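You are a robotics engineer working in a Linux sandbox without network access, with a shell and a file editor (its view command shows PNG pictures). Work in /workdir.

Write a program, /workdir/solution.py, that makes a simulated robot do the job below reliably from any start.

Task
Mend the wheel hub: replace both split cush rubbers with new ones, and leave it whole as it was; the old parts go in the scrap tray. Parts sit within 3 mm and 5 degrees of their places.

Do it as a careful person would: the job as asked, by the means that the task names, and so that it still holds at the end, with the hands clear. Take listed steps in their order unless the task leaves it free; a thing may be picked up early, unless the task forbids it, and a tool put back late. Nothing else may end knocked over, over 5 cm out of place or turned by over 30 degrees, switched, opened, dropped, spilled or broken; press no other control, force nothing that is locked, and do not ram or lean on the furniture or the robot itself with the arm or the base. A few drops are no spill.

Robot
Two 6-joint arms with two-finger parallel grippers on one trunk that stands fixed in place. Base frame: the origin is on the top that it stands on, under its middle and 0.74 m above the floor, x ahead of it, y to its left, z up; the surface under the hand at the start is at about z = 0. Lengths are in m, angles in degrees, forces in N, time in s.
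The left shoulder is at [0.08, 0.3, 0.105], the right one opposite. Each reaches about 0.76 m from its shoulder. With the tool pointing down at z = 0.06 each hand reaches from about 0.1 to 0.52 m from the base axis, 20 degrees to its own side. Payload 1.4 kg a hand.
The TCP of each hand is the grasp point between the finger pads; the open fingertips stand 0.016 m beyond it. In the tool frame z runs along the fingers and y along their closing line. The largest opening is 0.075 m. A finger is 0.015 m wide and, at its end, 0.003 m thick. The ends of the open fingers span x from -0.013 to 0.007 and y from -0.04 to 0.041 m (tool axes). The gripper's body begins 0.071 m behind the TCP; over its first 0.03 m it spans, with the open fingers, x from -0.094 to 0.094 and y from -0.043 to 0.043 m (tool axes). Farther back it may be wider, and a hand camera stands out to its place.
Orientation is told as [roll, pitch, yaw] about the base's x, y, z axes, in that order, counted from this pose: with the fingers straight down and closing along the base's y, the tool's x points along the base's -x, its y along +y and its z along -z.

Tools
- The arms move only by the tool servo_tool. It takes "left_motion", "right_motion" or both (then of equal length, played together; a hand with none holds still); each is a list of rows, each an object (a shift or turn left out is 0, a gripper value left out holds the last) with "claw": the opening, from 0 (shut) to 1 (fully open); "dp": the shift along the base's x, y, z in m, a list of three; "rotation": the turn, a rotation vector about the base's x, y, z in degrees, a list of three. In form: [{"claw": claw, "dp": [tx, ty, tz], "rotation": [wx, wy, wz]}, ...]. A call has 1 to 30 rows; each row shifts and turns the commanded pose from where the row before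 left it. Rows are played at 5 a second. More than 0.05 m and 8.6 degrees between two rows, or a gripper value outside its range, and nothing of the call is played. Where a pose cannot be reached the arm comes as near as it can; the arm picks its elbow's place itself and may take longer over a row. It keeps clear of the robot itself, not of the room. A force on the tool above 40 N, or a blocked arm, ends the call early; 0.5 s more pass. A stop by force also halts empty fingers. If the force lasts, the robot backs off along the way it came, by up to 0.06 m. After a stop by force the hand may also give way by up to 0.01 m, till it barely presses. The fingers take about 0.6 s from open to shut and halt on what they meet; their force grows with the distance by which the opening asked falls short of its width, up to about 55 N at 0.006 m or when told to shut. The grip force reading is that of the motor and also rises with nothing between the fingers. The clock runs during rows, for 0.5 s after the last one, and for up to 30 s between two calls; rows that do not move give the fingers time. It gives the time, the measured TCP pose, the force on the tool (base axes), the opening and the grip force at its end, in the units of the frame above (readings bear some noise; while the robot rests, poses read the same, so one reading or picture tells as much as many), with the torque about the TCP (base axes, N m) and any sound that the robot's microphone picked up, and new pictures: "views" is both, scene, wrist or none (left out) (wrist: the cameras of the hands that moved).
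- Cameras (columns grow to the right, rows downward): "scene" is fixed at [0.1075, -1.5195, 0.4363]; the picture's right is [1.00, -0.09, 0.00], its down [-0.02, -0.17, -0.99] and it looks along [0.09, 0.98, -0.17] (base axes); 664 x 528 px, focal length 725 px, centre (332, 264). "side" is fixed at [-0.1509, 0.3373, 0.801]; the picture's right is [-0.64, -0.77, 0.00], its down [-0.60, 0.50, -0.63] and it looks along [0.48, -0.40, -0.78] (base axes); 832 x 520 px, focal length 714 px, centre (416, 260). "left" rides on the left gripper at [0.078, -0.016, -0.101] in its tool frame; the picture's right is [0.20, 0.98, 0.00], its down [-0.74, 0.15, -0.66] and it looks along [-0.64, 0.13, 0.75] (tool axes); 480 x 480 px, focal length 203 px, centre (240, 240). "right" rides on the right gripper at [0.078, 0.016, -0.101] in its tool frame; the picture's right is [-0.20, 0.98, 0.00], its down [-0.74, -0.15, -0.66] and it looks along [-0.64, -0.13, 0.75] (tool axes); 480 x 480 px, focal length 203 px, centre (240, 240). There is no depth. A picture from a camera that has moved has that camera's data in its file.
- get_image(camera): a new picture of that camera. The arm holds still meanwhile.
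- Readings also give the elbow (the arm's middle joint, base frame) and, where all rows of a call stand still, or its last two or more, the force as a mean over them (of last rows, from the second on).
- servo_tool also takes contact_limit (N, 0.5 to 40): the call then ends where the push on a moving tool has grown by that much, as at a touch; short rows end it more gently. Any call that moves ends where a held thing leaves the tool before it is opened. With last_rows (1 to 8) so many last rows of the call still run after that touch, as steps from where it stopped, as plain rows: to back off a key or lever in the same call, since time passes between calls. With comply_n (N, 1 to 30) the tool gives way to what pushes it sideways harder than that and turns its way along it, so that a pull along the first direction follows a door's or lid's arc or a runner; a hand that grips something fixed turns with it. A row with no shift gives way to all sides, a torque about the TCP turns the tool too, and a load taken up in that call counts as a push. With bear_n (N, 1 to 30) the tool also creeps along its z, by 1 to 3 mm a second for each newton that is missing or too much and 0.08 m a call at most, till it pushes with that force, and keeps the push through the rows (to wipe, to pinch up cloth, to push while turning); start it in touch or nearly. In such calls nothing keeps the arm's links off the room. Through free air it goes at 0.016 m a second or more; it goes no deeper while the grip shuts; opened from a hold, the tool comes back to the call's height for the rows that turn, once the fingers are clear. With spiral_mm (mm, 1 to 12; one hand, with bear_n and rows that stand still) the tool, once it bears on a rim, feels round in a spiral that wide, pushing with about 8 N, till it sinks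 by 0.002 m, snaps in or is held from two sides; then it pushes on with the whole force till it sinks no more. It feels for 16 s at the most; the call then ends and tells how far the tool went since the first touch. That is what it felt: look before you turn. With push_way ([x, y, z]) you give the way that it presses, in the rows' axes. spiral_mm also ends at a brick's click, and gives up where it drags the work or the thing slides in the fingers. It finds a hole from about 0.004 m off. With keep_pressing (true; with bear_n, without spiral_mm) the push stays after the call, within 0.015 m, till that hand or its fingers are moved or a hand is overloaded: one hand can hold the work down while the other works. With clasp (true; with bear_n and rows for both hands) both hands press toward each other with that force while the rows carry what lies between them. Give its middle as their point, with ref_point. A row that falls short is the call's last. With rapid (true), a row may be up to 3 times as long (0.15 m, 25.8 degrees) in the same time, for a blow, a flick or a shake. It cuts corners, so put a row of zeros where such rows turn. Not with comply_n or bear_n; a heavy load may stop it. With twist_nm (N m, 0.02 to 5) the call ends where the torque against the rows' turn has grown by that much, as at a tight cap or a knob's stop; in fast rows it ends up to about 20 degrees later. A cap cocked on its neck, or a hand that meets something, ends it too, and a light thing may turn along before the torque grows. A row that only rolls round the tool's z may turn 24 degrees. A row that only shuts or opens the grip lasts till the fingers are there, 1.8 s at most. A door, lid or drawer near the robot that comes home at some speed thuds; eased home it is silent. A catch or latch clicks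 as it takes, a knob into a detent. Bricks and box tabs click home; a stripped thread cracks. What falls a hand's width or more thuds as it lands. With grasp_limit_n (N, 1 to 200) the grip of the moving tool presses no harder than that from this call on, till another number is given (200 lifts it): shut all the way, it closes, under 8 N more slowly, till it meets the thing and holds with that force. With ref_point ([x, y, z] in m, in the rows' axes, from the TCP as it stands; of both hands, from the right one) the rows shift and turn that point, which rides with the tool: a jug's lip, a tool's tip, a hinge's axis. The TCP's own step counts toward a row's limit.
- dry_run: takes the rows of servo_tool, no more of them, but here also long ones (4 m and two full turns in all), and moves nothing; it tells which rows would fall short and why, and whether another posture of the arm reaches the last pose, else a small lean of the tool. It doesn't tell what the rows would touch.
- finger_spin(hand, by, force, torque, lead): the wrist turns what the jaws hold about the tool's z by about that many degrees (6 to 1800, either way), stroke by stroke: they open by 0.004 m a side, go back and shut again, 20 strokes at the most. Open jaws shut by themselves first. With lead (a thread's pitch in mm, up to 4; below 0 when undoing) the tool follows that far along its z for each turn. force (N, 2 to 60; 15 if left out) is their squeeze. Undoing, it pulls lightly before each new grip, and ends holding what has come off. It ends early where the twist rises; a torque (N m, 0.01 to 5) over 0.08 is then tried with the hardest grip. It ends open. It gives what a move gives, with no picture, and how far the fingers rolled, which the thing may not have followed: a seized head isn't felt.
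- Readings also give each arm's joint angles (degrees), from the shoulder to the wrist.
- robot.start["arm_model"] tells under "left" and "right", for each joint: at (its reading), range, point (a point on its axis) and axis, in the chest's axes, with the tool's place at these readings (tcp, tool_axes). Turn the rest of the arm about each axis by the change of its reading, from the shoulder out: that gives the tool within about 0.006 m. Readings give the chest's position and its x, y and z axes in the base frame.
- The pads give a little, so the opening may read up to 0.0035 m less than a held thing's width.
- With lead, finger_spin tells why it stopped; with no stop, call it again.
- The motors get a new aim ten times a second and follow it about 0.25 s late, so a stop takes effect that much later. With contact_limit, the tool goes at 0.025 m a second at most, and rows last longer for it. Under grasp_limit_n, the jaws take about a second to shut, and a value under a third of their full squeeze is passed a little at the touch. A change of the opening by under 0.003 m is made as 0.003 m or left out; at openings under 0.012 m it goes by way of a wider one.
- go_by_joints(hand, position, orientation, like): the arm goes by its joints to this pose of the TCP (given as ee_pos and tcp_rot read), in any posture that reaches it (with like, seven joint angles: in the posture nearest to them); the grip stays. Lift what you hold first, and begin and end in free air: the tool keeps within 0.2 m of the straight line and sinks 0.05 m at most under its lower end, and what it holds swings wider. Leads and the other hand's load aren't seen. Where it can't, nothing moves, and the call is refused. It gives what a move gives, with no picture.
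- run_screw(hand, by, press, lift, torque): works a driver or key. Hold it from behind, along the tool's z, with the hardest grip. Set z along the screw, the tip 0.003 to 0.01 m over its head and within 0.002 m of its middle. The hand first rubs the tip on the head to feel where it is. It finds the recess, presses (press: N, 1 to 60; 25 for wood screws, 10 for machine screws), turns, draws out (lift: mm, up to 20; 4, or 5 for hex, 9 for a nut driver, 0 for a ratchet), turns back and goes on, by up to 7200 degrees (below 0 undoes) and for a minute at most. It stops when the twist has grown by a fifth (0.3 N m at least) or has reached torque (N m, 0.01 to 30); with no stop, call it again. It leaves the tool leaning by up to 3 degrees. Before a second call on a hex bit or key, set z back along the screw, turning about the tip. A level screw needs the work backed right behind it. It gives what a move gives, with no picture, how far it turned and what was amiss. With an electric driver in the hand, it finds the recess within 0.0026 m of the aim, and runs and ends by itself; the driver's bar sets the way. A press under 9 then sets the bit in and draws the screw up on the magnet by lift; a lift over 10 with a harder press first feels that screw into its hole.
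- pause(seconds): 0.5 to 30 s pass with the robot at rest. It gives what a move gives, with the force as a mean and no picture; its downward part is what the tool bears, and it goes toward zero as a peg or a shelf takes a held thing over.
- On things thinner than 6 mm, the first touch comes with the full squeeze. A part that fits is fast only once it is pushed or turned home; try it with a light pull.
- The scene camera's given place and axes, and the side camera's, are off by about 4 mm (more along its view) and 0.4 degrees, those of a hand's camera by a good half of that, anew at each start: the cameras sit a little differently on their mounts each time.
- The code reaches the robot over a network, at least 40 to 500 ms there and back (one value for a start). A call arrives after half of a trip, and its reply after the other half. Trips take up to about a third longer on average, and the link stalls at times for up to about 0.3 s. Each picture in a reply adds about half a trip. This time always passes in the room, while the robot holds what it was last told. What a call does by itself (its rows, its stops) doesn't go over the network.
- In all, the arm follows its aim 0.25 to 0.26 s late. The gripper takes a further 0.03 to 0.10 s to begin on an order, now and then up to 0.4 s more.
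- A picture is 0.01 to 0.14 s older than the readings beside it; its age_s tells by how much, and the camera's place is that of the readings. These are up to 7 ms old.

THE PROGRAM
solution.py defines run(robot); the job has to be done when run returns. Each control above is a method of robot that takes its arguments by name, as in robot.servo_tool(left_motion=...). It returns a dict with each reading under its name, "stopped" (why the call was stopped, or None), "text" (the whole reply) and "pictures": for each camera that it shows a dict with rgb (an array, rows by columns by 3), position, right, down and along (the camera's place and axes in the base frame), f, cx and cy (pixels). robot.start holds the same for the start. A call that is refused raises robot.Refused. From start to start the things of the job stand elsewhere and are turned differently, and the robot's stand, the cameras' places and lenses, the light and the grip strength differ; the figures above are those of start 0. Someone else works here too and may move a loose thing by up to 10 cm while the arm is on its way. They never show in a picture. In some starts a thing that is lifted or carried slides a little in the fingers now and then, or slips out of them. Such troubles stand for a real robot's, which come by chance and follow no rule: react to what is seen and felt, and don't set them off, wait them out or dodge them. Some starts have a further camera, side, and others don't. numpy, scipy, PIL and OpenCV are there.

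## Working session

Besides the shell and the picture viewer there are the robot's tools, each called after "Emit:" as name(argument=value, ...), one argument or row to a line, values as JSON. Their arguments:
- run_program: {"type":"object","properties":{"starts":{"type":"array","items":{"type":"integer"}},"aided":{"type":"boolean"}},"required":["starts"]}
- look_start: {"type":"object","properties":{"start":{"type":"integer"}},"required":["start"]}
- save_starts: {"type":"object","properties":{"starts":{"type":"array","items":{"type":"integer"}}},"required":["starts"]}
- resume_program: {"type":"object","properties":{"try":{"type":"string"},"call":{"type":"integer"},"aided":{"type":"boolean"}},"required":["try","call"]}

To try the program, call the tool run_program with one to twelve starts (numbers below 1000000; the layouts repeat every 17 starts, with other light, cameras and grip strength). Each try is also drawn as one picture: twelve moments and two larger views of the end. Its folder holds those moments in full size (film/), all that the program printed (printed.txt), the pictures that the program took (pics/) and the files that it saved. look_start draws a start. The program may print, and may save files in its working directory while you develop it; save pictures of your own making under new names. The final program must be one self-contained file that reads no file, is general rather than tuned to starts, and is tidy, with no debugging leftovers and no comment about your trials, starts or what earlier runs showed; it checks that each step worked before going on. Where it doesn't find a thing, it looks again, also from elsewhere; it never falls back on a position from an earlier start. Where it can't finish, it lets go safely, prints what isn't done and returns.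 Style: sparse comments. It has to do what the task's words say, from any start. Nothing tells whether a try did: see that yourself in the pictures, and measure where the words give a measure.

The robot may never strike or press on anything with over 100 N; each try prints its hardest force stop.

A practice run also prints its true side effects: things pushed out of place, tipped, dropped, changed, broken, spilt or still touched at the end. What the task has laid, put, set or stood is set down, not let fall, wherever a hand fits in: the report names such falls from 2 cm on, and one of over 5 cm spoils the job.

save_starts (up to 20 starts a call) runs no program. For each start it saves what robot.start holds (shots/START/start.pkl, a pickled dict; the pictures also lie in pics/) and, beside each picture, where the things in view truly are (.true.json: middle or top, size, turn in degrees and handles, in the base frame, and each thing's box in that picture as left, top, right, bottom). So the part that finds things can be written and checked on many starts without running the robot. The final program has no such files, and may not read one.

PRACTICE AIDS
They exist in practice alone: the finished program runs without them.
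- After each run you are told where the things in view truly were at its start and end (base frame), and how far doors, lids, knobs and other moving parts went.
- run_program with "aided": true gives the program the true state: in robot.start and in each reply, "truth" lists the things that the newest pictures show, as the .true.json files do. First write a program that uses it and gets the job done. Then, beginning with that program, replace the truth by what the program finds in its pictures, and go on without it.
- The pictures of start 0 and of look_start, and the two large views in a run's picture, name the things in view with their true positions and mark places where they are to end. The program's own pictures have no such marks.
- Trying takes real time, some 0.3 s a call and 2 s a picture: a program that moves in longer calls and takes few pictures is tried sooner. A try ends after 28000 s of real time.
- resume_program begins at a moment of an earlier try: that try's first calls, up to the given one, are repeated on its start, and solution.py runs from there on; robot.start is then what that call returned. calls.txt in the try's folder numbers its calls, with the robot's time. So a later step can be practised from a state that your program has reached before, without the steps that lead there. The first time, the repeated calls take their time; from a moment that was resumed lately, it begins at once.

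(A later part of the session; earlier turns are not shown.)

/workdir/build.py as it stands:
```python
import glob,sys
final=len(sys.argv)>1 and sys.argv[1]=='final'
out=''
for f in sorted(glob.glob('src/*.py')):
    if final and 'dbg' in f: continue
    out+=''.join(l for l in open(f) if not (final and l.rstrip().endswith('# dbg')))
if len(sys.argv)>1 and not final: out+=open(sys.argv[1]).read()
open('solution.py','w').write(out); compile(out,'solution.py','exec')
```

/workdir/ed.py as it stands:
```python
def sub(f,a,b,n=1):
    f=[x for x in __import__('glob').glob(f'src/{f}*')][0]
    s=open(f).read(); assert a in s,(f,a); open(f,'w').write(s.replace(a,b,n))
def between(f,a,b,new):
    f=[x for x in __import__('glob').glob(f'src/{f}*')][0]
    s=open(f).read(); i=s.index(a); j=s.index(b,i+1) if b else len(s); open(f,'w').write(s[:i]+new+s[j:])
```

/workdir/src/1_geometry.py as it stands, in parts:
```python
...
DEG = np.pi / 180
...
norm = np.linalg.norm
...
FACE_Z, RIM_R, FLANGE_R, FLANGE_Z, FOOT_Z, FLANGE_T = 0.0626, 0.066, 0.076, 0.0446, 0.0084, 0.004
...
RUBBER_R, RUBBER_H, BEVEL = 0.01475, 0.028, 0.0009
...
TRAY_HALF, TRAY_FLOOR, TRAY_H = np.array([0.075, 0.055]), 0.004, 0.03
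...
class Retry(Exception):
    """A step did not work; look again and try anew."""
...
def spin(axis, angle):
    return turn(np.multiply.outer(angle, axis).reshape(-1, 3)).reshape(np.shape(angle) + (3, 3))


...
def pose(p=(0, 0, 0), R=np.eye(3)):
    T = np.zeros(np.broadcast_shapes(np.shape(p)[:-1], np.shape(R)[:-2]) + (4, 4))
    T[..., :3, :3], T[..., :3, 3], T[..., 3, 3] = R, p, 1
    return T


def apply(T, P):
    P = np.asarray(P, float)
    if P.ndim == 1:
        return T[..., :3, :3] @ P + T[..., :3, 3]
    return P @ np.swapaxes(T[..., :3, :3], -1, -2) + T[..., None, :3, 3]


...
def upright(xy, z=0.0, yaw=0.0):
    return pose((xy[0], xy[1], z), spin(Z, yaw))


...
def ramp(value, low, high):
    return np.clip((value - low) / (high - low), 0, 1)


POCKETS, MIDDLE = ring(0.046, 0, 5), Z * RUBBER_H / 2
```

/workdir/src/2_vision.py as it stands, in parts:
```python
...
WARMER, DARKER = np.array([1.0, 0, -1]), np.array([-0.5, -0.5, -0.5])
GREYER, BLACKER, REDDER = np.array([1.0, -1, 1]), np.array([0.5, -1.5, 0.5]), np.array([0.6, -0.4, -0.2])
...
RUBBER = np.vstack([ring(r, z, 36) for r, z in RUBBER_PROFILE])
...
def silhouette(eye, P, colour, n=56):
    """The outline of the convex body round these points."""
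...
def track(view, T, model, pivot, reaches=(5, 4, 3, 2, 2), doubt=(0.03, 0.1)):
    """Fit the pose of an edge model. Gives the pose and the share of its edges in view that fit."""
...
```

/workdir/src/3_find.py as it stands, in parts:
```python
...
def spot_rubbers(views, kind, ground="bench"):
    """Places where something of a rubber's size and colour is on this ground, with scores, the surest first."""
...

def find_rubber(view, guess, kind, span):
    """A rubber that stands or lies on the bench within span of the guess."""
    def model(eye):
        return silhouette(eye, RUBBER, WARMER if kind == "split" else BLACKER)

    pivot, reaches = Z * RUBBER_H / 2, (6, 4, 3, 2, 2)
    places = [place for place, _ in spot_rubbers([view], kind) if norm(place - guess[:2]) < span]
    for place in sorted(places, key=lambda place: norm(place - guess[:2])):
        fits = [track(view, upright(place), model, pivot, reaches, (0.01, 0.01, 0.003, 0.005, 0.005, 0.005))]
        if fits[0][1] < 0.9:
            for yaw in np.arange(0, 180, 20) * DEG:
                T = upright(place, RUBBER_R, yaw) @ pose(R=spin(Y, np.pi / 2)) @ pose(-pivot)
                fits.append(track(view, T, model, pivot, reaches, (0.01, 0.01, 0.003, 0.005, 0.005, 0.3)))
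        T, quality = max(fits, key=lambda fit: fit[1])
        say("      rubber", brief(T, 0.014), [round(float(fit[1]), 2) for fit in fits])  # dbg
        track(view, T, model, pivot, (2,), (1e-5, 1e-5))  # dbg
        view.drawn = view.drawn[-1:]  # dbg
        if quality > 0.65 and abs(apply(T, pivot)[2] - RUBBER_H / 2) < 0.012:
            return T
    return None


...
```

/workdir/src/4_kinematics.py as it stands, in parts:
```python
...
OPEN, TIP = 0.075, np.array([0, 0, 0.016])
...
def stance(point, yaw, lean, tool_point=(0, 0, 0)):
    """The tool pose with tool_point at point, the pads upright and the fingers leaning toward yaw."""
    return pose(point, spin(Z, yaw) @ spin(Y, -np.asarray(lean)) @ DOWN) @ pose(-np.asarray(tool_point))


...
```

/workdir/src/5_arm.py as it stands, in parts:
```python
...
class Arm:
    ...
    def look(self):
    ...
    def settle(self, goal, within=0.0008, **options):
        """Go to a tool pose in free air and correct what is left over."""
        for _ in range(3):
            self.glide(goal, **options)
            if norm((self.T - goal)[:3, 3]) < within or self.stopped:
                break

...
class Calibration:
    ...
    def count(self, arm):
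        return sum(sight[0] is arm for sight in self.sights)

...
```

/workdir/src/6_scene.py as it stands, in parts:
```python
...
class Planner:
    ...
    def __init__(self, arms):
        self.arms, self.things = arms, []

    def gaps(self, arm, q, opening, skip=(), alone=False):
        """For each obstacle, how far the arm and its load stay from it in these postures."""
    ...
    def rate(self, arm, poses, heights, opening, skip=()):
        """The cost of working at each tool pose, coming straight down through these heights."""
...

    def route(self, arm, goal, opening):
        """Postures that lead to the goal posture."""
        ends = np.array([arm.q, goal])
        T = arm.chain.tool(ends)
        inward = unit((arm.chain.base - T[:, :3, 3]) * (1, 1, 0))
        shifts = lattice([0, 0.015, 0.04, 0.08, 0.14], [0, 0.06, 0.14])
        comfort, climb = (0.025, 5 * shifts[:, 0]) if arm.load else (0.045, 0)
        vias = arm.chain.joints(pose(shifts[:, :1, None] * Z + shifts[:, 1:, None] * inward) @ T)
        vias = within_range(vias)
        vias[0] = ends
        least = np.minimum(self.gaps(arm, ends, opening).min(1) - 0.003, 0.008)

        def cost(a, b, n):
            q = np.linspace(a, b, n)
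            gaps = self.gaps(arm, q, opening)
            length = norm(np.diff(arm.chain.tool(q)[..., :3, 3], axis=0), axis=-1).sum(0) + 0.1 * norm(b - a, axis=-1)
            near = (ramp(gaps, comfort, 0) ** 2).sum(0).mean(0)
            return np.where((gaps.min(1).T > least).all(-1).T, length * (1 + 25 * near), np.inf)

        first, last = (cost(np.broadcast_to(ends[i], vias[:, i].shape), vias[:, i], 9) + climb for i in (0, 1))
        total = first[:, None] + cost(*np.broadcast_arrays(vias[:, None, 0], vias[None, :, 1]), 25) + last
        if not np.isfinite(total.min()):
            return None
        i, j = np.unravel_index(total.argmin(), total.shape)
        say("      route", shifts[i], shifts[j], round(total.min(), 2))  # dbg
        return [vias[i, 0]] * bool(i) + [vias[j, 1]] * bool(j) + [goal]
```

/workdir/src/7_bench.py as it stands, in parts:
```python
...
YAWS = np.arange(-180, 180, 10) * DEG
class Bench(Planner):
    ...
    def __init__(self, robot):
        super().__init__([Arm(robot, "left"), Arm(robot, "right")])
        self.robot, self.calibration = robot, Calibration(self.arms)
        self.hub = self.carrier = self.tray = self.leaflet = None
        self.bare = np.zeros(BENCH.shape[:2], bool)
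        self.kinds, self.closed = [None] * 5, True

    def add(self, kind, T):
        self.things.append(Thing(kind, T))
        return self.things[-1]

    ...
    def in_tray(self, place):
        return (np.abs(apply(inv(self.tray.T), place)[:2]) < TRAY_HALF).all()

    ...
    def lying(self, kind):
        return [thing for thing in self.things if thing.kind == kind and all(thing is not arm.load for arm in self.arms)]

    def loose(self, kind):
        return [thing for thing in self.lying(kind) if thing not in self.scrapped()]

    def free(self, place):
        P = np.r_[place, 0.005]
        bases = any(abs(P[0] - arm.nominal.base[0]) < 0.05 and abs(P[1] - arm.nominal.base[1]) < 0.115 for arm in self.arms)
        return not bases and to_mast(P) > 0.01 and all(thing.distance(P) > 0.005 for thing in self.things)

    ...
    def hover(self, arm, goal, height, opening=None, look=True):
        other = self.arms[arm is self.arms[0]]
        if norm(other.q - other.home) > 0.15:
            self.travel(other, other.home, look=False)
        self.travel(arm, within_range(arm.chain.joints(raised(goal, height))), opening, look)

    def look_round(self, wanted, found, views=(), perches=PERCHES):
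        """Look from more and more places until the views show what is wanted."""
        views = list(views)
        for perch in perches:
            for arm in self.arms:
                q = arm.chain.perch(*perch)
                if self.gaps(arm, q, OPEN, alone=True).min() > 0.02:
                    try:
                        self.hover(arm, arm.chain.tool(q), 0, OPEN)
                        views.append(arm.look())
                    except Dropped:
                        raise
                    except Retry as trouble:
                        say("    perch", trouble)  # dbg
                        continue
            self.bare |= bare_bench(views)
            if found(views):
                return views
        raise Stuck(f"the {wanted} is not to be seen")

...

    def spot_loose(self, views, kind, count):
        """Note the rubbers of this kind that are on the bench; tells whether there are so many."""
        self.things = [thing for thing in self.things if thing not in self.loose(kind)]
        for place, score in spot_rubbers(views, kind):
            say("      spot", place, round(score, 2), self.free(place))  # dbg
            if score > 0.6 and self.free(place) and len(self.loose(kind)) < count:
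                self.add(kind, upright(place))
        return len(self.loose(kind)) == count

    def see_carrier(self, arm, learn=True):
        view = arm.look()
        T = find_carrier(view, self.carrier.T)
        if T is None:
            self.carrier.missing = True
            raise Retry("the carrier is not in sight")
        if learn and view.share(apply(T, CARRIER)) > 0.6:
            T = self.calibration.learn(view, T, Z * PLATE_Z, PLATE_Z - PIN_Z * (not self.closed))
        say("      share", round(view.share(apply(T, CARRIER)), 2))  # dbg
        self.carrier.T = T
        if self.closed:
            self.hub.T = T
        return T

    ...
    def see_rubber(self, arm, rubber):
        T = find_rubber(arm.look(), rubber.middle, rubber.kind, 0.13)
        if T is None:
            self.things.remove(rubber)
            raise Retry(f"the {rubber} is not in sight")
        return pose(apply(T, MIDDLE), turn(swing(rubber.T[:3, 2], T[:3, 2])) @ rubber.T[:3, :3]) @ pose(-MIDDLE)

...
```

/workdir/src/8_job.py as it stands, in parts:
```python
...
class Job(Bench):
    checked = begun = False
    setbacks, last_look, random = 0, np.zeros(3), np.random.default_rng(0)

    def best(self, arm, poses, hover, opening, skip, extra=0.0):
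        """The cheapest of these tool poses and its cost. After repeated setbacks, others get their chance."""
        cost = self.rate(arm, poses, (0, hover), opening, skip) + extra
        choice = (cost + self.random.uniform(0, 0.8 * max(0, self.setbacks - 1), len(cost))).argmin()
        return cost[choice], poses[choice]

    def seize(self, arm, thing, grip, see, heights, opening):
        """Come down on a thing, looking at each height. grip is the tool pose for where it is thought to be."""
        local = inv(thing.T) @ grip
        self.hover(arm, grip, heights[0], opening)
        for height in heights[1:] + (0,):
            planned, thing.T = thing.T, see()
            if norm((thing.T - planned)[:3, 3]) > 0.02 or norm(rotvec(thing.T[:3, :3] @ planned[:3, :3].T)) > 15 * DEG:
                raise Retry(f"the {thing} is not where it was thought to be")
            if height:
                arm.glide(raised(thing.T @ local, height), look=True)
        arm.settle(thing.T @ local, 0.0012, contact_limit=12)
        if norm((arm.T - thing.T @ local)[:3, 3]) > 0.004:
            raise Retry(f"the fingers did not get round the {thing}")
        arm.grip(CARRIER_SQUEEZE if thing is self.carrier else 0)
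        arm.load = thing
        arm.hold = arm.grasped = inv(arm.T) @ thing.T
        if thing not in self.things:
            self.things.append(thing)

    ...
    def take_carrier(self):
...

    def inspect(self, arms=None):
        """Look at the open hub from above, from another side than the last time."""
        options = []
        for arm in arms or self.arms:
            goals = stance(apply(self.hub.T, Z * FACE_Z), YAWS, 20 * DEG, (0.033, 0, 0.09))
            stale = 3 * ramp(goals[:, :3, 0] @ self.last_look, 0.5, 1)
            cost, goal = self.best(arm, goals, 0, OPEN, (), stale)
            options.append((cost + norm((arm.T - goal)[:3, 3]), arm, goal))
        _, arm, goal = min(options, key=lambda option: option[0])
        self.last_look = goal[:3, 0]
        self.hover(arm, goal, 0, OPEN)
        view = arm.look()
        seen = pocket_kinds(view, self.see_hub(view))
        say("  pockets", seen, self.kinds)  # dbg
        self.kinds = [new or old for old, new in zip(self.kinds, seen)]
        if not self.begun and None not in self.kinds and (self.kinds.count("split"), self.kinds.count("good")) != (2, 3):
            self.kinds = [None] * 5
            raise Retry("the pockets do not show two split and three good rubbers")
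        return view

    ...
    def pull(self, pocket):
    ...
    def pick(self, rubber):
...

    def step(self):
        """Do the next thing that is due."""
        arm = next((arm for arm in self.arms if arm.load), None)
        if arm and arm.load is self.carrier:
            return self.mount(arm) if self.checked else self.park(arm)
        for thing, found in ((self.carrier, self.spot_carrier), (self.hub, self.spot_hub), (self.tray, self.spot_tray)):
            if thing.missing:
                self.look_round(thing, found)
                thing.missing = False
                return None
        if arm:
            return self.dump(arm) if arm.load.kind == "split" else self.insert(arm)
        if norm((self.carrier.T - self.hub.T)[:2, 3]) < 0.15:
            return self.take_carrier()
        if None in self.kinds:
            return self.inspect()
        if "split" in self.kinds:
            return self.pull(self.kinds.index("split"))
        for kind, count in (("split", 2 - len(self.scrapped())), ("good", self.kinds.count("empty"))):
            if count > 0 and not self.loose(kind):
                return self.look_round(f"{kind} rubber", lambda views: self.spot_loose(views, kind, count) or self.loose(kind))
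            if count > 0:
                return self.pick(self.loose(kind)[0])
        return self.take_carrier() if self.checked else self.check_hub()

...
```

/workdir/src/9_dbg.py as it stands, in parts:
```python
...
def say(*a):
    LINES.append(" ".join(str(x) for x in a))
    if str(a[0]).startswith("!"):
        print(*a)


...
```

View /workdir/v/m.png

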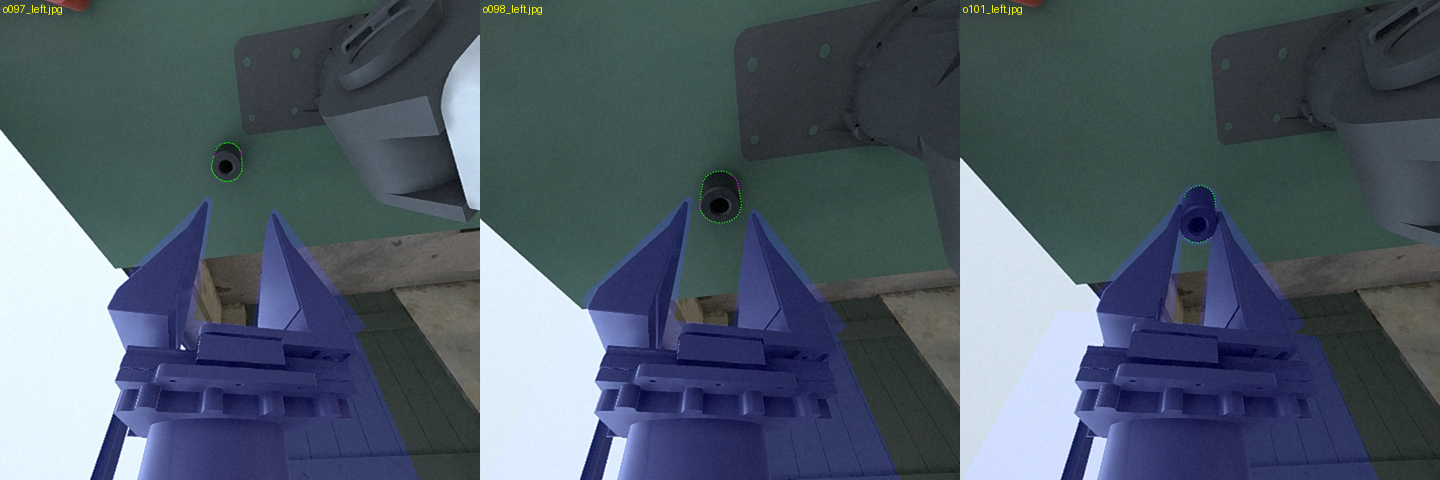

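```bash
cd /workdir && python3 - <<'E'
from ed import *
sub('5','''            if norm((self.T - goal)[:3, 3]) < within or self.stopped:''','''            if norm((self.T - goal)[:3, 3]) < within or "force" in (self.stopped or ""):''')
# rubbers in the tray
sub('3','''def find_rubber(view, guess, kind, span):
    """A rubber that stands or lies on the bench within span of the guess."""
    def model(eye):
        return silhouette(eye, RUBBER, WARMER if kind == "split" else BLACKER)

    pivot, reaches = Z * RUBBER_H / 2, (6, 4, 3, 2, 2)
    places = [place for place, _ in spot_rubbers([view], kind) if norm(place - guess[:2]) < span]
    for place in sorted(places, key=lambda place: norm(place - guess[:2])):
        fits = [track(view, upright(place), model, pivot, reaches, (0.01, 0.01, 0.003, 0.005, 0.005, 0.005))]
        if fits[0][1] < 0.9:
            for yaw in np.arange(0, 180, 20) * DEG:
                T = upright(place, RUBBER_R, yaw) @ pose(R=spin(Y, np.pi / 2)) @ pose(-pivot)
''','''def find_rubber(view, guess, kind, ground, span):
    """A rubber that stands or lies on this ground within span of the guess."""
    def model(eye):
        return silhouette(eye, RUBBER, -REDDER if ground == "red" else WARMER if kind == "split" else BLACKER)

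    pivot, reaches, floor = MIDDLE, (6, 4, 3, 2, 2), TRAY_FLOOR * (ground == "red")
    places = [place for place, _ in spot_rubbers([view], kind, ground) if norm(place - guess[:2]) < span]
    for place in sorted(places, key=lambda place: norm(place - guess[:2])):
        fits = [track(view, upright(place, floor), model, pivot, reaches, (0.01, 0.01, 0.003, 0.005, 0.005, 0.005))]
        if fits[0][1] < 0.9:
            for yaw in np.arange(0, 180, 20) * DEG:
                T = upright(place, floor + RUBBER_R, yaw) @ pose(R=spin(Y, np.pi / 2)) @ pose(-pivot)
''')
sub('3','''abs(apply(T, pivot)[2] - RUBBER_H / 2) < 0.012''','''abs(apply(T, pivot)[2] - floor - RUBBER_H / 2) < 0.012''')
sub('7','''        T = find_rubber(arm.look(), rubber.middle, rubber.kind, 0.13)''','''        T = find_rubber(arm.look(), rubber.middle, rubber.kind, "red" if self.in_tray(rubber.middle) else "bench", 0.13)''')
between('7','    def spot_loose(','    def see_carrier','''    def spot_loose(self, views, kind, count):
        """Note the rubbers of this kind that are on the bench or in the tray; tells whether there are so many."""
        self.things = [thing for thing in self.things if thing not in self.loose(kind)]
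        for ground, floor in (("bench", 0), ("red", TRAY_FLOOR)):
            for place, score in spot_rubbers(views, kind, ground):
                say("      spot", ground, place, round(score, 2), self.free(place))  # dbg
                if score > 0.6 and self.free(place) and self.in_tray(np.r_[place, 0]) == bool(floor) and len(self.lying(kind)) < count:
                    self.add(kind, upright(place, floor))
        return len(self.lying(kind)) == count

''')
sub('7','''    def look_round(self, wanted''','''    def look_at(self, point, arms=None):
        """A view of this point from above, from another side than the last time."""
        options = []
        for arm in arms or self.arms:
            goals = stance(point, YAWS, 20 * DEG, (0.033, 0, 0.09))
            stale = 3 * ramp(goals[:, :3, 0] @ self.last_look, 0.5, 1)
            cost, goal = self.best(arm, goals, 0, OPEN, (), stale)
            options.append((cost + norm((arm.T - goal)[:3, 3]), arm, goal))
        cost, arm, goal = min(options, key=lambda option: option[0])
        if not np.isfinite(cost):
            raise Retry("no arm gets a view from above")
        self.last_look = goal[:3, 0]
        self.hover(arm, goal, 0, OPEN)
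        return arm.look()

    def look_round(self, wanted''')
between('8','    def inspect(self','        seen = pocket_kinds','''    def inspect(self, arms=None):
        view = self.look_at(apply(self.hub.T, Z * FACE_Z), arms)
''')
between('8','    setbacks, last_look','    def seize','''
''')
sub('6','''        self.arms, self.things = arms, []
''','''        self.arms, self.things = arms, []
        self.setbacks, self.random = 0, np.random.default_rng(0)
''')
sub('6','''    def route(self''','''    def best(self, arm, poses, hover, opening, skip, extra=0.0):
        """The cheapest of these tool poses and its cost. After repeated setbacks, others get their chance."""
        cost = self.rate(arm, poses, (0, hover), opening, skip) + extra
        choice = (cost + self.random.uniform(0, 0.8 * max(0, self.setbacks - 1), len(cost))).argmin()
        return cost[choice], poses[choice]

    def route(self''')
sub('7','''        self.kinds, self.closed = [None] * 5, True
''','''        self.kinds, self.closed, self.last_look = [None] * 5, True, np.zeros(3)
''')
between('8','        if "split" in self.kinds:\n            return self.pull','        return self.take_carrier() if self.checked','''        for kind, count in (("split", 2 - self.kinds.count("split")), ("good", 5 - self.kinds.count("good"))):
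            if len(self.lying(kind)) < count:
                return self.seek(kind, count)
        if self.loose("split"):
            return self.pick(self.loose("split")[0])
        if "split" in self.kinds:
            return self.pull(self.kinds.index("split"))
        if "empty" in self.kinds:
            return self.pick(self.loose("good")[0])
''')
sub('8','''    def step(self):''','''    def seek(self, kind, count):
        views = [self.inspect()]
        if not self.spot_loose(views, kind, count):
            with contextlib.suppress(Retry):
                views.append(self.look_at(self.tray.T[:3, 3] + Z * TRAY_H))
            self.look_round(f"missing {kind} rubber", lambda views: self.spot_loose(views, kind, count), views)

    def step(self):''')
E
python3 build.py; grep -n "def free" -A5 src/7_bench.py
```

```text
37:    def free(self, place):
38-        P = np.r_[place, 0.005]
39-        bases = any(abs(P[0] - arm.nominal.base[0]) < 0.05 and abs(P[1] - arm.nominal.base[1]) < 0.115 for arm in self.arms)
40-        return not bases and to_mast(P) > 0.01 and all(thing.distance(P) > 0.005 for thing in self.things)
41-
42-    def travel(self, arm, q, opening=None, look=True):
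```

Emit:
run_program(
  starts=[23,24,32,33,34,35,36,37,38,39,40,41],
  aided=true,
)

```text
start 23: the program ran to its end; ended at 272 s after 117 calls; force stops 0; side effects: none; picture: runs/021_start23/film.png
truly, at the start (base frame, m): cush rubber middle [0.356, -0.05, 0.062], turned -90.0 degrees; cush rubber middle [0.341, -0.165, 0.014], turned 27.0 degrees; cush rubber middle [0.286, 0.109, 0.014], turned 170.0 degrees; cush rubber middle [0.324, -0.094, 0.062], turned -90.0 degrees; sprocket carrier middle [0.31, -0.05, 0.082], turned -90.0 degrees; axle spacer middle [0.31, -0.05, 0.112], turned -90.0 degrees; split cush rubber middle [0.273, -0.077, 0.062], turned -90.0 degrees; scrap tray top [0.239, 0.27, 0.004], turned -27.0 degrees; cork friction plate middle [0.415, -0.45, 0.016], turned -12.0 degrees; scrap tray middle [0.239, 0.27, 0.015], turned -27.0 degrees; cork friction plate middle [0.255, -0.45, 0.016], turned -64.0 degrees; wheel hub leaflet middle [0.556, -0.108, 0.133], turned -81.0 degrees; ribbed board middle [0.415, -0.53, 0.007], turned -90.0 degrees; wheel hub middle [0.31, -0.05, 0.033], turned -90.0 degrees; ribbed board middle [0.255, -0.53, 0.007], turned -90.0 degrees; cork friction plate middle [0.415, -0.61, 0.016], turned -38.0 degrees
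truly, at the end (base frame, m): cush rubber middle [0.356, -0.05, 0.062], turned -90.0 degrees; cush rubber middle [0.272, -0.078, 0.062], turned 24.0 degrees; cush rubber middle [0.273, -0.023, 0.062], turned -90.0 degrees; cush rubber middle [0.324, -0.007, 0.062], turned -131.0 degrees; cush rubber middle [0.324, -0.094, 0.062], turned -90.0 degrees; sprocket carrier middle [0.31, -0.05, 0.082], turned -90.0 degrees; axle spacer middle [0.31, -0.051, 0.112], turned -89.0 degrees; split cush rubber middle [0.214, 0.283, 0.018], turned -10.0 degrees; split cush rubber middle [0.265, 0.258, 0.018], turned -81.0 degrees; scrap tray top [0.239, 0.27, 0.004], turned -27.0 degrees; scrap tray middle [0.239, 0.27, 0.015], turned -27.0 degrees; cork friction plate middle [0.255, -0.45, 0.016], turned -64.0 degrees; ribbed board middle [0.255, -0.53, 0.007], turned -90.0 degrees; cork friction plate middle [0.415, -0.45, 0.016], turned -12.0 degrees; cork friction plate middle [0.255, -0.61, 0.016], turned -90.0 degrees; ribbed board middle [0.415, -0.53, 0.007], turned -90.0 degrees
! 75 the good rubber is not where it was thought to be

start 24: the program ran to its end; ended at 338 s after 118 calls; force stops 0; side effects: none; picture: runs/021_start24/film.png
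truly, at the start (base frame, m): cush rubber middle [0.356, -0.05, 0.062], turned -90.0 degrees; cush rubber middle [0.151, 0.147, 0.014], turned -69.0 degrees; cush rubber middle [0.198, 0.237, 0.014], turned 41.0 degrees; sprocket carrier middle [0.31, -0.05, 0.082], turned -90.0 degrees; axle spacer middle [0.31, -0.05, 0.112], turned -90.0 degrees; split cush rubber middle [0.324, -0.006, 0.062], turned -90.0 degrees; scrap tray top [0.36, 0.17, 0.004], turned -90.0 degrees; scrap tray middle [0.36, 0.17, 0.015], turned -90.0 degrees; cork friction plate middle [0.415, -0.45, 0.016], turned -12.0 degrees; wheel hub leaflet middle [0.563, -0.132, 0.133], turned -92.0 degrees; cork friction plate middle [0.255, -0.45, 0.016], turned -64.0 degrees; ribbed board middle [0.415, -0.53, 0.007], turned -90.0 degrees; wheel hub middle [0.31, -0.05, 0.033], turned -90.0 degrees; ribbed board middle [0.255, -0.53, 0.007], turned -90.0 degrees; cork friction plate middle [0.415, -0.61, 0.016], turned -38.0 degrees; cork friction plate middle [0.255, -0.61, 0.016], turned -90.0 degrees
truly, at the end (base frame, m): cush rubber middle [0.356, -0.05, 0.062], turned -90.0 degrees; cush rubber middle [0.325, -0.006, 0.062], turned -178.0 degrees; cush rubber middle [0.273, -0.023, 0.062], turned -90.0 degrees; cush rubber middle [0.273, -0.077, 0.062], turned -30.0 degrees; cush rubber middle [0.324, -0.094, 0.062], turned -90.0 degrees; sprocket carrier middle [0.31, -0.05, 0.082], turned -90.0 degrees; axle spacer middle [0.311, -0.05, 0.112], turned -90.0 degrees; split cush rubber middle [0.361, 0.198, 0.018], turned -89.0 degrees; split cush rubber middle [0.362, 0.142, 0.018], turned -90.0 degrees; scrap tray top [0.36, 0.17, 0.004], turned -90.0 degrees; cork friction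 plate middle [0.255, -0.45, 0.016], turned -64.0 degrees; ribbed board middle [0.255, -0.53, 0.007], turned -90.0 degrees; scrap tray middle [0.36, 0.17, 0.015], turned -90.0 degrees; cork friction plate middle [0.255, -0.61, 0.016], turned -90.0 degrees; cork friction plate middle [0.415, -0.45, 0.016], turned -12.0 degrees; ribbed board middle [0.415, -0.53, 0.007], turned -90.0 degrees

start 32: the program ran to its end; ended at 308 s after 123 calls; force stops 0; side effects: none; picture: runs/021_start32/film.png
truly, at the start (base frame, m): cush rubber middle [0.185, 0.094, 0.014], turned -15.0 degrees; cush rubber middle [0.199, 0.229, 0.014], turned 107.0 degrees; sprocket carrier middle [0.31, 0.05, 0.082], turned -90.0 degrees; axle spacer middle [0.31, 0.05, 0.112], turned -90.0 degrees; scrap tray top [0.36, 0.27, 0.004], turned -90.0 degrees; cork friction plate middle [0.415, -0.35, 0.016], turned -12.0 degrees; scrap tray middle [0.36, 0.27, 0.015], turned -90.0 degrees; ribbed board middle [0.415, -0.43, 0.007], turned -90.0 degrees; cork friction plate middle [0.255, -0.35, 0.016], turned -64.0 degrees; wheel hub leaflet middle [0.535, 0.163, 0.133], turned -91.0 degrees; ribbed board middle [0.255, -0.43, 0.007], turned -90.0 degrees; cork friction plate middle [0.415, -0.51, 0.016], turned -38.0 degrees; cork friction plate middle [0.255, -0.51, 0.016], turned -90.0 degrees; wheel hub middle [0.31, 0.05, 0.033], turned -90.0 degrees; parts board middle [0.43, -0.7, 0.011], turned -90.0 degrees
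truly, at the end (base frame, m): cush rubber middle [0.324, 0.094, 0.062], turned 44.0 degrees; cush rubber middle [0.273, 0.023, 0.062], turned -24.0 degrees; sprocket carrier middle [0.31, 0.05, 0.082], turned -90.0 degrees; axle spacer middle [0.31, 0.05, 0.112], turned -90.0 degrees; split cush rubber middle [0.359, 0.245, 0.018], turned -70.0 degrees; split cush rubber middle [0.359, 0.299, 0.018], turned -60.0 degrees; scrap tray top [0.36, 0.27, 0.004], turned -90.0 degrees; cork friction plate middle [0.255, -0.35, 0.016], turned -64.0 degrees; ribbed board middle [0.255, -0.43, 0.007], turned -90.0 degrees; cork friction plate middle [0.255, -0.51, 0.016], turned -90.0 degrees; cork friction plate middle [0.415, -0.35, 0.016], turned -12.0 degrees; ribbed board middle [0.415, -0.43, 0.007], turned -90.0 degrees; scrap tray middle [0.36, 0.27, 0.015], turned -90.0 degrees; cork friction plate middle [0.415, -0.51, 0.016], turned -38.0 degrees; parts board middle [0.43, -0.7, 0.011], turned -90.0 degrees; wheel hub middle [0.31, 0.05, 0.033], turned -90.0 degrees
! 86 the rubber does not go into its pocket

start 33: the program ran to its end; ended at 276 s after 120 calls; force stops 0; side effects: none; picture: runs/021_start33/film.png
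truly, at the start (base frame, m): cush rubber middle [0.137, -0.061, 0.014], turned 85.0 degrees; cush rubber middle [0.251, 0.302, 0.014], turned -160.0 degrees; sprocket carrier middle [0.31, -0.05, 0.082], turned -90.0 degrees; axle spacer middle [0.31, -0.05, 0.112], turned -90.0 degrees; scrap tray top [0.348, 0.112, 0.004], turned 9.0 degrees; cork friction plate middle [0.415, -0.45, 0.016], turned -12.0 degrees; scrap tray middle [0.348, 0.112, 0.015], turned 9.0 degrees; cork friction plate middle [0.255, -0.45, 0.016], turned -64.0 degrees; ribbed board middle [0.415, -0.53, 0.007], turned -90.0 degrees; wheel hub middle [0.31, -0.05, 0.033], turned -90.0 degrees; ribbed board middle [0.255, -0.53, 0.007], turned -90.0 degrees; wheel hub leaflet middle [0.572, -0.048, 0.133], turned -91.0 degrees; cork friction plate middle [0.415, -0.61, 0.016], turned -38.0 degrees
truly, at the end (base frame, m): cush rubber middle [0.356, -0.05, 0.062], turned -90.0 degrees; cush rubber middle [0.273, -0.077, 0.062], turned 114.0 degrees; cush rubber middle [0.273, -0.023, 0.062], turned -90.0 degrees; cush rubber middle [0.324, -0.007, 0.062], turned 32.0 degrees; cush rubber middle [0.324, -0.094, 0.062], turned -90.0 degrees; sprocket carrier middle [0.31, -0.05, 0.082], turned -90.0 degrees; axle spacer middle [0.31, -0.051, 0.112], turned -90.0 degrees; split cush rubber middle [0.375, 0.117, 0.018], turned -61.0 degrees; split cush rubber middle [0.321, 0.108, 0.018], turned -51.0 degrees; scrap tray top [0.348, 0.112, 0.004], turned 9.0 degrees; cork friction plate middle [0.255, -0.45, 0.016], turned -64.0 degrees; ribbed board middle [0.255, -0.53, 0.007], turned -90.0 degrees; cork friction plate middle [0.255, -0.61, 0.016], turned -90.0 degrees; cork friction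 plate middle [0.415, -0.45, 0.016], turned -12.0 degrees; scrap tray middle [0.348, 0.112, 0.015], turned 9.0 degrees; ribbed board middle [0.415, -0.53, 0.007], turned -90.0 degrees

start 34: the program ran to its end; ended at 296 s after 120 calls; force stops 0; side effects: none; picture: runs/021_start34/film.png
truly, at the start (base frame, m): cush rubber middle [0.188, 0.02, 0.014], turned -129.0 degrees; cush rubber middle [0.141, 0.137, 0.014], turned -176.0 degrees; cush rubber middle [0.324, -0.044, 0.062], turned -90.0 degrees; sprocket carrier middle [0.31, 0.0, 0.082], turned -90.0 degrees; axle spacer middle [0.31, 0.0, 0.112], turned -90.0 degrees; split cush rubber middle [0.273, -0.027, 0.062], turned -90.0 degrees; scrap tray top [0.353, 0.178, 0.004], turned -86.0 degrees; cork friction plate middle [0.415, -0.4, 0.016], turned -12.0 degrees; scrap tray middle [0.353, 0.178, 0.015], turned -86.0 degrees; cork friction plate middle [0.255, -0.4, 0.016], turned -64.0 degrees; ribbed board middle [0.415, -0.48, 0.007], turned -90.0 degrees; ribbed board middle [0.255, -0.48, 0.007], turned -90.0 degrees; cork friction plate middle [0.415, -0.56, 0.016], turned -38.0 degrees; wheel hub leaflet middle [0.542, 0.013, 0.133], turned -86.0 degrees; cork friction plate middle [0.255, -0.56, 0.016], turned -90.0 degrees; wheel hub middle [0.31, 0.0, 0.033], turned -90.0 degrees
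truly, at the end (base frame, m): cush rubber middle [0.356, 0.0, 0.062], turned -90.0 degrees; cush rubber middle [0.272, -0.027, 0.062], turned 40.0 degrees; cush rubber middle [0.273, 0.027, 0.062], turned -90.0 degrees; cush rubber middle [0.325, 0.044, 0.062], turned 91.0 degrees; cush rubber middle [0.324, -0.044, 0.062], turned -90.0 degrees; sprocket carrier middle [0.31, 0.0, 0.082], turned -90.0 degrees; axle spacer middle [0.31, 0.0, 0.112], turned -90.0 degrees; split cush rubber middle [0.355, 0.205, 0.018], turned -98.0 degrees; split cush rubber middle [0.356, 0.15, 0.018], turned -91.0 degrees; scrap tray top [0.353, 0.178, 0.004], turned -86.0 degrees; cork friction plate middle [0.255, -0.4, 0.016], turned -64.0 degrees; ribbed board middle [0.255, -0.48, 0.007], turned -90.0 degrees; cork friction plate middle [0.255, -0.56, 0.016], turned -90.0 degrees; scrap tray middle [0.353, 0.178, 0.015], turned -86.0 degrees; cork friction plate middle [0.415, -0.4, 0.016], turned -12.0 degrees; ribbed board middle [0.415, -0.48, 0.007], turned -90.0 degrees

start 35: the program ran to its end; ended at 308 s after 124 calls; force stops 0; side effects: none; picture: runs/021_start35/film.png
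truly, at the start (base frame, m): cush rubber middle [0.091, 0.09, 0.014], turned 154.0 degrees; cush rubber middle [0.223, 0.027, 0.062], turned -90.0 degrees; cush rubber middle [0.162, 0.176, 0.014], turned 131.0 degrees; cush rubber middle [0.274, -0.044, 0.062], turned -90.0 degrees; sprocket carrier middle [0.26, 0.0, 0.082], turned -90.0 degrees; axle spacer middle [0.26, 0.0, 0.112], turned -90.0 degrees; split cush rubber middle [0.223, -0.027, 0.062], turned -90.0 degrees; scrap tray top [0.251, 0.291, 0.004], turned 160.0 degrees; cork friction plate middle [0.365, -0.4, 0.016], turned -12.0 degrees; cork friction plate middle [0.205, -0.4, 0.016], turned -64.0 degrees; scrap tray middle [0.251, 0.291, 0.015], turned 160.0 degrees; ribbed board middle [0.365, -0.48, 0.007], turned -90.0 degrees; ribbed board middle [0.205, -0.48, 0.007], turned -90.0 degrees; wheel hub leaflet middle [0.495, -0.089, 0.133], turned -95.0 degrees; cork friction plate middle [0.365, -0.56, 0.016], turned -38.0 degrees; cork friction plate middle [0.205, -0.56, 0.016], turned -90.0 degrees
truly, at the end (base frame, m): cush rubber middle [0.306, 0.0, 0.062], turned -90.0 degrees; cush rubber middle [0.223, -0.027, 0.062], turned 34.0 degrees; cush rubber middle [0.223, 0.027, 0.062], turned -90.0 degrees; cush rubber middle [0.274, 0.044, 0.062], turned 30.0 degrees; cush rubber middle [0.274, -0.044, 0.062], turned -90.0 degrees; sprocket carrier middle [0.26, 0.0, 0.082], turned -90.0 degrees; axle spacer middle [0.26, 0.0, 0.112], turned -90.0 degrees; split cush rubber middle [0.226, 0.303, 0.018], turned -30.0 degrees; split cush rubber middle [0.277, 0.285, 0.018], turned 41.0 degrees; scrap tray top [0.251, 0.291, 0.004], turned 160.0 degrees; cork friction plate middle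 [0.205, -0.4, 0.016], turned -64.0 degrees; ribbed board middle [0.205, -0.48, 0.007], turned -90.0 degrees; scrap tray middle [0.251, 0.291, 0.015], turned 160.0 degrees; cork friction plate middle [0.365, -0.4, 0.016], turned -12.0 degrees; cork friction plate middle [0.205, -0.56, 0.016], turned -90.0 degrees; ribbed board middle [0.365, -0.48, 0.007], turned -90.0 degrees
! 72 the good rubber is not where it was thought to be

start 36: the program ran to its end; ended at 293 s after 116 calls; force stops 0; side effects: none; picture: runs/021_start36/film.png
truly, at the start (base frame, m): cush rubber middle [0.423, -0.063, 0.014], turned 127.0 degrees; cush rubber middle [0.203, -0.166, 0.014], turned 132.0 degrees; cush rubber middle [0.324, -0.094, 0.062], turned -90.0 degrees; sprocket carrier middle [0.31, -0.05, 0.082], turned -90.0 degrees; axle spacer middle [0.31, -0.05, 0.112], turned -90.0 degrees; split cush rubber middle [0.273, -0.077, 0.062], turned -90.0 degrees; scrap tray top [0.351, 0.139, 0.004], turned -40.0 degrees; cork friction plate middle [0.415, -0.45, 0.016], turned -12.0 degrees; scrap tray middle [0.351, 0.139, 0.015], turned -40.0 degrees; cork friction plate middle [0.255, -0.45, 0.016], turned -64.0 degrees; ribbed board middle [0.415, -0.53, 0.007], turned -90.0 degrees; wheel hub middle [0.31, -0.05, 0.033], turned -90.0 degrees; ribbed board middle [0.255, -0.53, 0.007], turned -90.0 degrees; wheel hub leaflet middle [0.583, -0.027, 0.133], turned -89.0 degrees; cork friction plate middle [0.415, -0.61, 0.016], turned -38.0 degrees; cork friction plate middle [0.255, -0.61, 0.016], turned -90.0 degrees
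truly, at the end (base frame, m): cush rubber middle [0.356, -0.05, 0.062], turned -90.0 degrees; cush rubber middle [0.324, -0.006, 0.062], turned 178.0 degrees; cush rubber middle [0.273, -0.023, 0.062], turned -90.0 degrees; cush rubber middle [0.273, -0.077, 0.062], turned 62.0 degrees; cush rubber middle [0.324, -0.094, 0.062], turned -90.0 degrees; sprocket carrier middle [0.31, -0.05, 0.082], turned -90.0 degrees; axle spacer middle [0.31, -0.05, 0.112], turned -90.0 degrees; split cush rubber middle [0.373, 0.121, 0.018], turned -91.0 degrees; split cush rubber middle [0.32, 0.164, 0.018], turned -80.0 degrees; scrap tray top [0.351, 0.139, 0.004], turned -40.0 degrees; cork friction plate middle [0.255, -0.45, 0.016], turned -64.0 degrees; ribbed board middle [0.255, -0.53, 0.007], turned -90.0 degrees; cork friction plate middle [0.415, -0.45, 0.016], turned -12.0 degrees; cork friction plate middle [0.255, -0.61, 0.016], turned -90.0 degrees; scrap tray middle [0.351, 0.139, 0.015], turned -40.0 degrees; ribbed board middle [0.415, -0.53, 0.007], turned -90.0 degrees

start 37: the program ran to its end; ended at 237 s after 87 calls; force stops 0; side effects: none; picture: runs/021_start37/film.png
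truly, at the start (base frame, m): cush rubber middle [0.075, 0.091, 0.014], turned -122.0 degrees; cush rubber middle [0.189, 0.14, 0.014], turned 139.0 degrees; cush rubber middle [0.324, -0.044, 0.062], turned -90.0 degrees; sprocket carrier middle [0.31, 0.0, 0.082], turned -90.0 degrees; axle spacer middle [0.31, 0.0, 0.112], turned -90.0 degrees; split cush rubber middle [0.273, -0.027, 0.062], turned -90.0 degrees; scrap tray top [0.36, 0.22, 0.004], turned -90.0 degrees; scrap tray middle [0.36, 0.22, 0.015], turned -90.0 degrees; cork friction plate middle [0.415, -0.4, 0.016], turned -12.0 degrees; cork friction plate middle [0.255, -0.4, 0.016], turned -64.0 degrees; ribbed board middle [0.415, -0.48, 0.007], turned -90.0 degrees; ribbed board middle [0.255, -0.48, 0.007], turned -90.0 degrees; cork friction plate middle [0.415, -0.56, 0.016], turned -38.0 degrees; cork friction plate middle [0.255, -0.56, 0.016], turned -90.0 degrees; wheel hub middle [0.31, 0.0, 0.033], turned -90.0 degrees; wheel hub leaflet middle [0.542, -0.001, 0.133], turned -88.0 degrees
truly, at the end (base frame, m): cush rubber middle [0.356, 0.0, 0.062], turned -90.0 degrees; cush rubber middle [0.349, -0.16, 0.014], turned -103.0 degrees; cush rubber middle [0.273, 0.027, 0.062], turned -90.0 degrees; cush rubber middle [0.324, 0.044, 0.062], turned 80.0 degrees; cush rubber middle [0.324, -0.044, 0.062], turned -90.0 degrees; sprocket carrier middle [0.135, -0.096, 0.026], turned -135.0 degrees; axle spacer middle [0.135, -0.095, 0.056], turned -135.0 degrees; split cush rubber middle [0.359, 0.192, 0.018], turned -90.0 degrees; split cush rubber middle [0.361, 0.261, 0.018], turned -40.0 degrees; scrap tray top [0.36, 0.22, 0.004], turned -90.0 degrees; cork friction plate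 middle [0.255, -0.4, 0.016], turned -64.0 degrees; ribbed board middle [0.255, -0.48, 0.007], turned -90.0 degrees; cork friction plate middle [0.255, -0.56, 0.016], turned -90.0 degrees; scrap tray middle [0.36, 0.22, 0.015], turned -90.0 degrees; cork friction plate middle [0.415, -0.4, 0.016], turned -12.0 degrees; ribbed board middle [0.415, -0.48, 0.007], turned -90.0 degrees
Not finished (min() iterable argument is empty): the carrier is not back on the hub

start 38: the program ran to its end; ended at 297 s after 121 calls; force stops 0; side effects: none; picture: runs/021_start38/film.png
truly, at the start (base frame, m): cush rubber middle [0.356, -0.05, 0.062], turned -90.0 degrees; cush rubber middle [0.439, -0.122, 0.014], turned -99.0 degrees; cush rubber middle [0.208, 0.093, 0.014], turned -34.0 degrees; sprocket carrier middle [0.31, -0.05, 0.082], turned -90.0 degrees; axle spacer middle [0.31, -0.05, 0.112], turned -90.0 degrees; scrap tray top [0.36, 0.17, 0.004], turned -90.0 degrees; scrap tray middle [0.36, 0.17, 0.015], turned -90.0 degrees; cork friction plate middle [0.415, -0.45, 0.016], turned -12.0 degrees; cork friction plate middle [0.255, -0.45, 0.016], turned -64.0 degrees; ribbed board middle [0.415, -0.53, 0.007], turned -90.0 degrees; wheel hub middle [0.31, -0.05, 0.033], turned -90.0 degrees; wheel hub leaflet middle [0.592, -0.071, 0.133], turned -91.0 degrees; ribbed board middle [0.255, -0.53, 0.007], turned -90.0 degrees; cork friction plate middle [0.415, -0.61, 0.016], turned -38.0 degrees; cork friction plate middle [0.255, -0.61, 0.016], turned -90.0 degrees
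truly, at the end (base frame, m): cush rubber middle [0.356, -0.05, 0.062], turned -90.0 degrees; cush rubber middle [0.324, -0.006, 0.062], turned -50.0 degrees; cush rubber middle [0.273, -0.023, 0.062], turned -90.0 degrees; cush rubber middle [0.273, -0.078, 0.062], turned -94.0 degrees; cush rubber middle [0.324, -0.094, 0.062], turned -90.0 degrees; sprocket carrier middle [0.31, -0.05, 0.082], turned -90.0 degrees; axle spacer middle [0.31, -0.05, 0.112], turned -89.0 degrees; split cush rubber middle [0.363, 0.197, 0.018], turned -92.0 degrees; split cush rubber middle [0.36, 0.143, 0.018], turned -90.0 degrees; scrap tray top [0.36, 0.17, 0.004], turned -90.0 degrees; cork friction plate middle [0.255, -0.45, 0.016], turned -64.0 degrees; ribbed board middle [0.255, -0.53, 0.007], turned -90.0 degrees; scrap tray middle [0.36, 0.17, 0.015], turned -90.0 degrees; cork friction plate middle [0.255, -0.61, 0.016], turned -90.0 degrees; cork friction plate middle [0.415, -0.45, 0.016], turned -12.0 degrees; ribbed board middle [0.415, -0.53, 0.007], turned -90.0 degrees

start 39: the program ran to its end; ended at 278 s after 117 calls; force stops 0; side effects: none; picture: runs/021_start39/film.png
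truly, at the start (base frame, m): cush rubber middle [0.126, 0.102, 0.014], turned -93.0 degrees; cush rubber middle [0.118, 0.048, 0.014], turned -139.0 degrees; cush rubber middle [0.324, -0.094, 0.062], turned -90.0 degrees; sprocket carrier middle [0.31, -0.05, 0.082], turned -90.0 degrees; axle spacer middle [0.31, -0.05, 0.112], turned -90.0 degrees; split cush rubber middle [0.273, -0.077, 0.062], turned -90.0 degrees; scrap tray top [0.36, 0.17, 0.004], turned -90.0 degrees; scrap tray middle [0.36, 0.17, 0.015], turned -90.0 degrees; cork friction plate middle [0.415, -0.45, 0.016], turned -12.0 degrees; cork friction plate middle [0.255, -0.45, 0.016], turned -64.0 degrees; ribbed board middle [0.415, -0.53, 0.007], turned -90.0 degrees; wheel hub middle [0.31, -0.05, 0.033], turned -90.0 degrees; wheel hub leaflet middle [0.558, 0.065, 0.133], turned -89.0 degrees; ribbed board middle [0.255, -0.53, 0.007], turned -90.0 degrees; cork friction plate middle [0.415, -0.61, 0.016], turned -38.0 degrees; cork friction plate middle [0.255, -0.61, 0.016], turned -90.0 degrees
truly, at the end (base frame, m): cush rubber middle [0.356, -0.05, 0.062], turned -90.0 degrees; cush rubber middle [0.325, -0.006, 0.062], turned -134.0 degrees; cush rubber middle [0.273, -0.023, 0.062], turned -90.0 degrees; cush rubber middle [0.272, -0.077, 0.062], turned 118.0 degrees; cush rubber middle [0.324, -0.094, 0.062], turned -90.0 degrees; sprocket carrier middle [0.31, -0.05, 0.082], turned -90.0 degrees; axle spacer middle [0.31, -0.05, 0.112], turned -90.0 degrees; scrap tray top [0.36, 0.17, 0.004], turned -90.0 degrees; cork friction plate middle [0.255, -0.45, 0.016], turned -64.0 degrees; ribbed board middle [0.255, -0.53, 0.007], turned -90.0 degrees; scrap tray middle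 [0.36, 0.17, 0.015], turned -90.0 degrees; cork friction plate middle [0.255, -0.61, 0.016], turned -90.0 degrees; cork friction plate middle [0.415, -0.45, 0.016], turned -12.0 degrees; ribbed board middle [0.415, -0.53, 0.007], turned -90.0 degrees; cork friction plate middle [0.415, -0.61, 0.016], turned -38.0 degrees; wheel hub leaflet middle [0.558, 0.065, 0.133], turned -89.0 degrees

start 40: the program ran to its end; ended at 276 s after 114 calls; force stops 0; side effects: none; picture: runs/021_start40/film.png
truly, at the start (base frame, m): cush rubber middle [0.341, -0.165, 0.014], turned 27.0 degrees; cush rubber middle [0.286, 0.109, 0.014], turned 170.0 degrees; sprocket carrier middle [0.31, -0.05, 0.082], turned -90.0 degrees; axle spacer middle [0.31, -0.05, 0.112], turned -90.0 degrees; scrap tray top [0.239, 0.27, 0.004], turned -27.0 degrees; cork friction plate middle [0.415, -0.45, 0.016], turned -12.0 degrees; scrap tray middle [0.239, 0.27, 0.015], turned -27.0 degrees; cork friction plate middle [0.255, -0.45, 0.016], turned -64.0 degrees; wheel hub leaflet middle [0.556, -0.108, 0.133], turned -81.0 degrees; ribbed board middle [0.415, -0.53, 0.007], turned -90.0 degrees; wheel hub middle [0.31, -0.05, 0.033], turned -90.0 degrees; ribbed board middle [0.255, -0.53, 0.007], turned -90.0 degrees; cork friction plate middle [0.415, -0.61, 0.016], turned -38.0 degrees; cork friction plate middle [0.255, -0.61, 0.016], turned -90.0 degrees
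truly, at the end (base frame, m): cush rubber middle [0.356, -0.05, 0.062], turned -90.0 degrees; cush rubber middle [0.273, -0.078, 0.062], turned -172.0 degrees; cush rubber middle [0.273, -0.023, 0.062], turned -90.0 degrees; cush rubber middle [0.325, -0.006, 0.062], turned 18.0 degrees; cush rubber middle [0.324, -0.094, 0.062], turned -90.0 degrees; sprocket carrier middle [0.31, -0.05, 0.082], turned -90.0 degrees; axle spacer middle [0.31, -0.051, 0.112], turned -90.0 degrees; split cush rubber middle [0.215, 0.283, 0.018], turned -119.0 degrees; split cush rubber middle [0.264, 0.259, 0.018], turned -81.0 degrees; scrap tray top [0.239, 0.27, 0.004], turned -27.0 degrees; scrap tray middle [0.239, 0.27, 0.015], turned -27.0 degrees; cork friction plate middle [0.255, -0.45, 0.016], turned -64.0 degrees; ribbed board middle [0.255, -0.53, 0.007], turned -90.0 degrees; cork friction plate middle [0.415, -0.45, 0.016], turned -12.0 degrees; cork friction plate middle [0.255, -0.61, 0.016], turned -90.0 degrees; ribbed board middle [0.415, -0.53, 0.007], turned -90.0 degrees

start 41: the program ran to its end; ended at 274 s after 120 calls; force stops 0; side effects: none; picture: runs/021_start41/film.png
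truly, at the start (base frame, m): cush rubber middle [0.151, 0.147, 0.014], turned -69.0 degrees; cush rubber middle [0.198, 0.237, 0.014], turned 41.0 degrees; cush rubber middle [0.324, -0.094, 0.062], turned -90.0 degrees; sprocket carrier middle [0.31, -0.05, 0.082], turned -90.0 degrees; axle spacer middle [0.31, -0.05, 0.112], turned -90.0 degrees; split cush rubber middle [0.273, -0.077, 0.062], turned -90.0 degrees; scrap tray top [0.36, 0.17, 0.004], turned -90.0 degrees; scrap tray middle [0.36, 0.17, 0.015], turned -90.0 degrees; cork friction plate middle [0.415, -0.45, 0.016], turned -12.0 degrees; wheel hub leaflet middle [0.563, -0.132, 0.133], turned -92.0 degrees; cork friction plate middle [0.255, -0.45, 0.016], turned -64.0 degrees; ribbed board middle [0.415, -0.53, 0.007], turned -90.0 degrees; wheel hub middle [0.31, -0.05, 0.033], turned -90.0 degrees; ribbed board middle [0.255, -0.53, 0.007], turned -90.0 degrees; cork friction plate middle [0.415, -0.61, 0.016], turned -38.0 degrees; cork friction plate middle [0.255, -0.61, 0.016], turned -90.0 degrees
truly, at the end (base frame, m): cush rubber middle [0.356, -0.05, 0.062], turned -90.0 degrees; cush rubber middle [0.273, -0.078, 0.062], turned 42.0 degrees; cush rubber middle [0.273, -0.023, 0.062], turned -90.0 degrees; cush rubber middle [0.324, -0.006, 0.062], turned -19.0 degrees; cush rubber middle [0.324, -0.094, 0.062], turned -90.0 degrees; sprocket carrier middle [0.31, -0.05, 0.082], turned -90.0 degrees; axle spacer middle [0.31, -0.05, 0.112], turned -90.0 degrees; scrap tray top [0.36, 0.17, 0.004], turned -90.0 degrees; cork friction plate middle [0.255, -0.45, 0.016], turned -64.0 degrees; ribbed board middle [0.255, -0.53, 0.007], turned -90.0 degrees; scrap tray middle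 [0.36, 0.17, 0.015], turned -90.0 degrees; cork friction plate middle [0.255, -0.61, 0.016], turned -90.0 degrees; cork friction plate middle [0.415, -0.45, 0.016], turned -12.0 degrees; ribbed board middle [0.415, -0.53, 0.007], turned -90.0 degrees; cork friction plate middle [0.415, -0.61, 0.016], turned -38.0 degrees; wheel hub middle [0.31, -0.05, 0.033], turned -90.0 degrees
```

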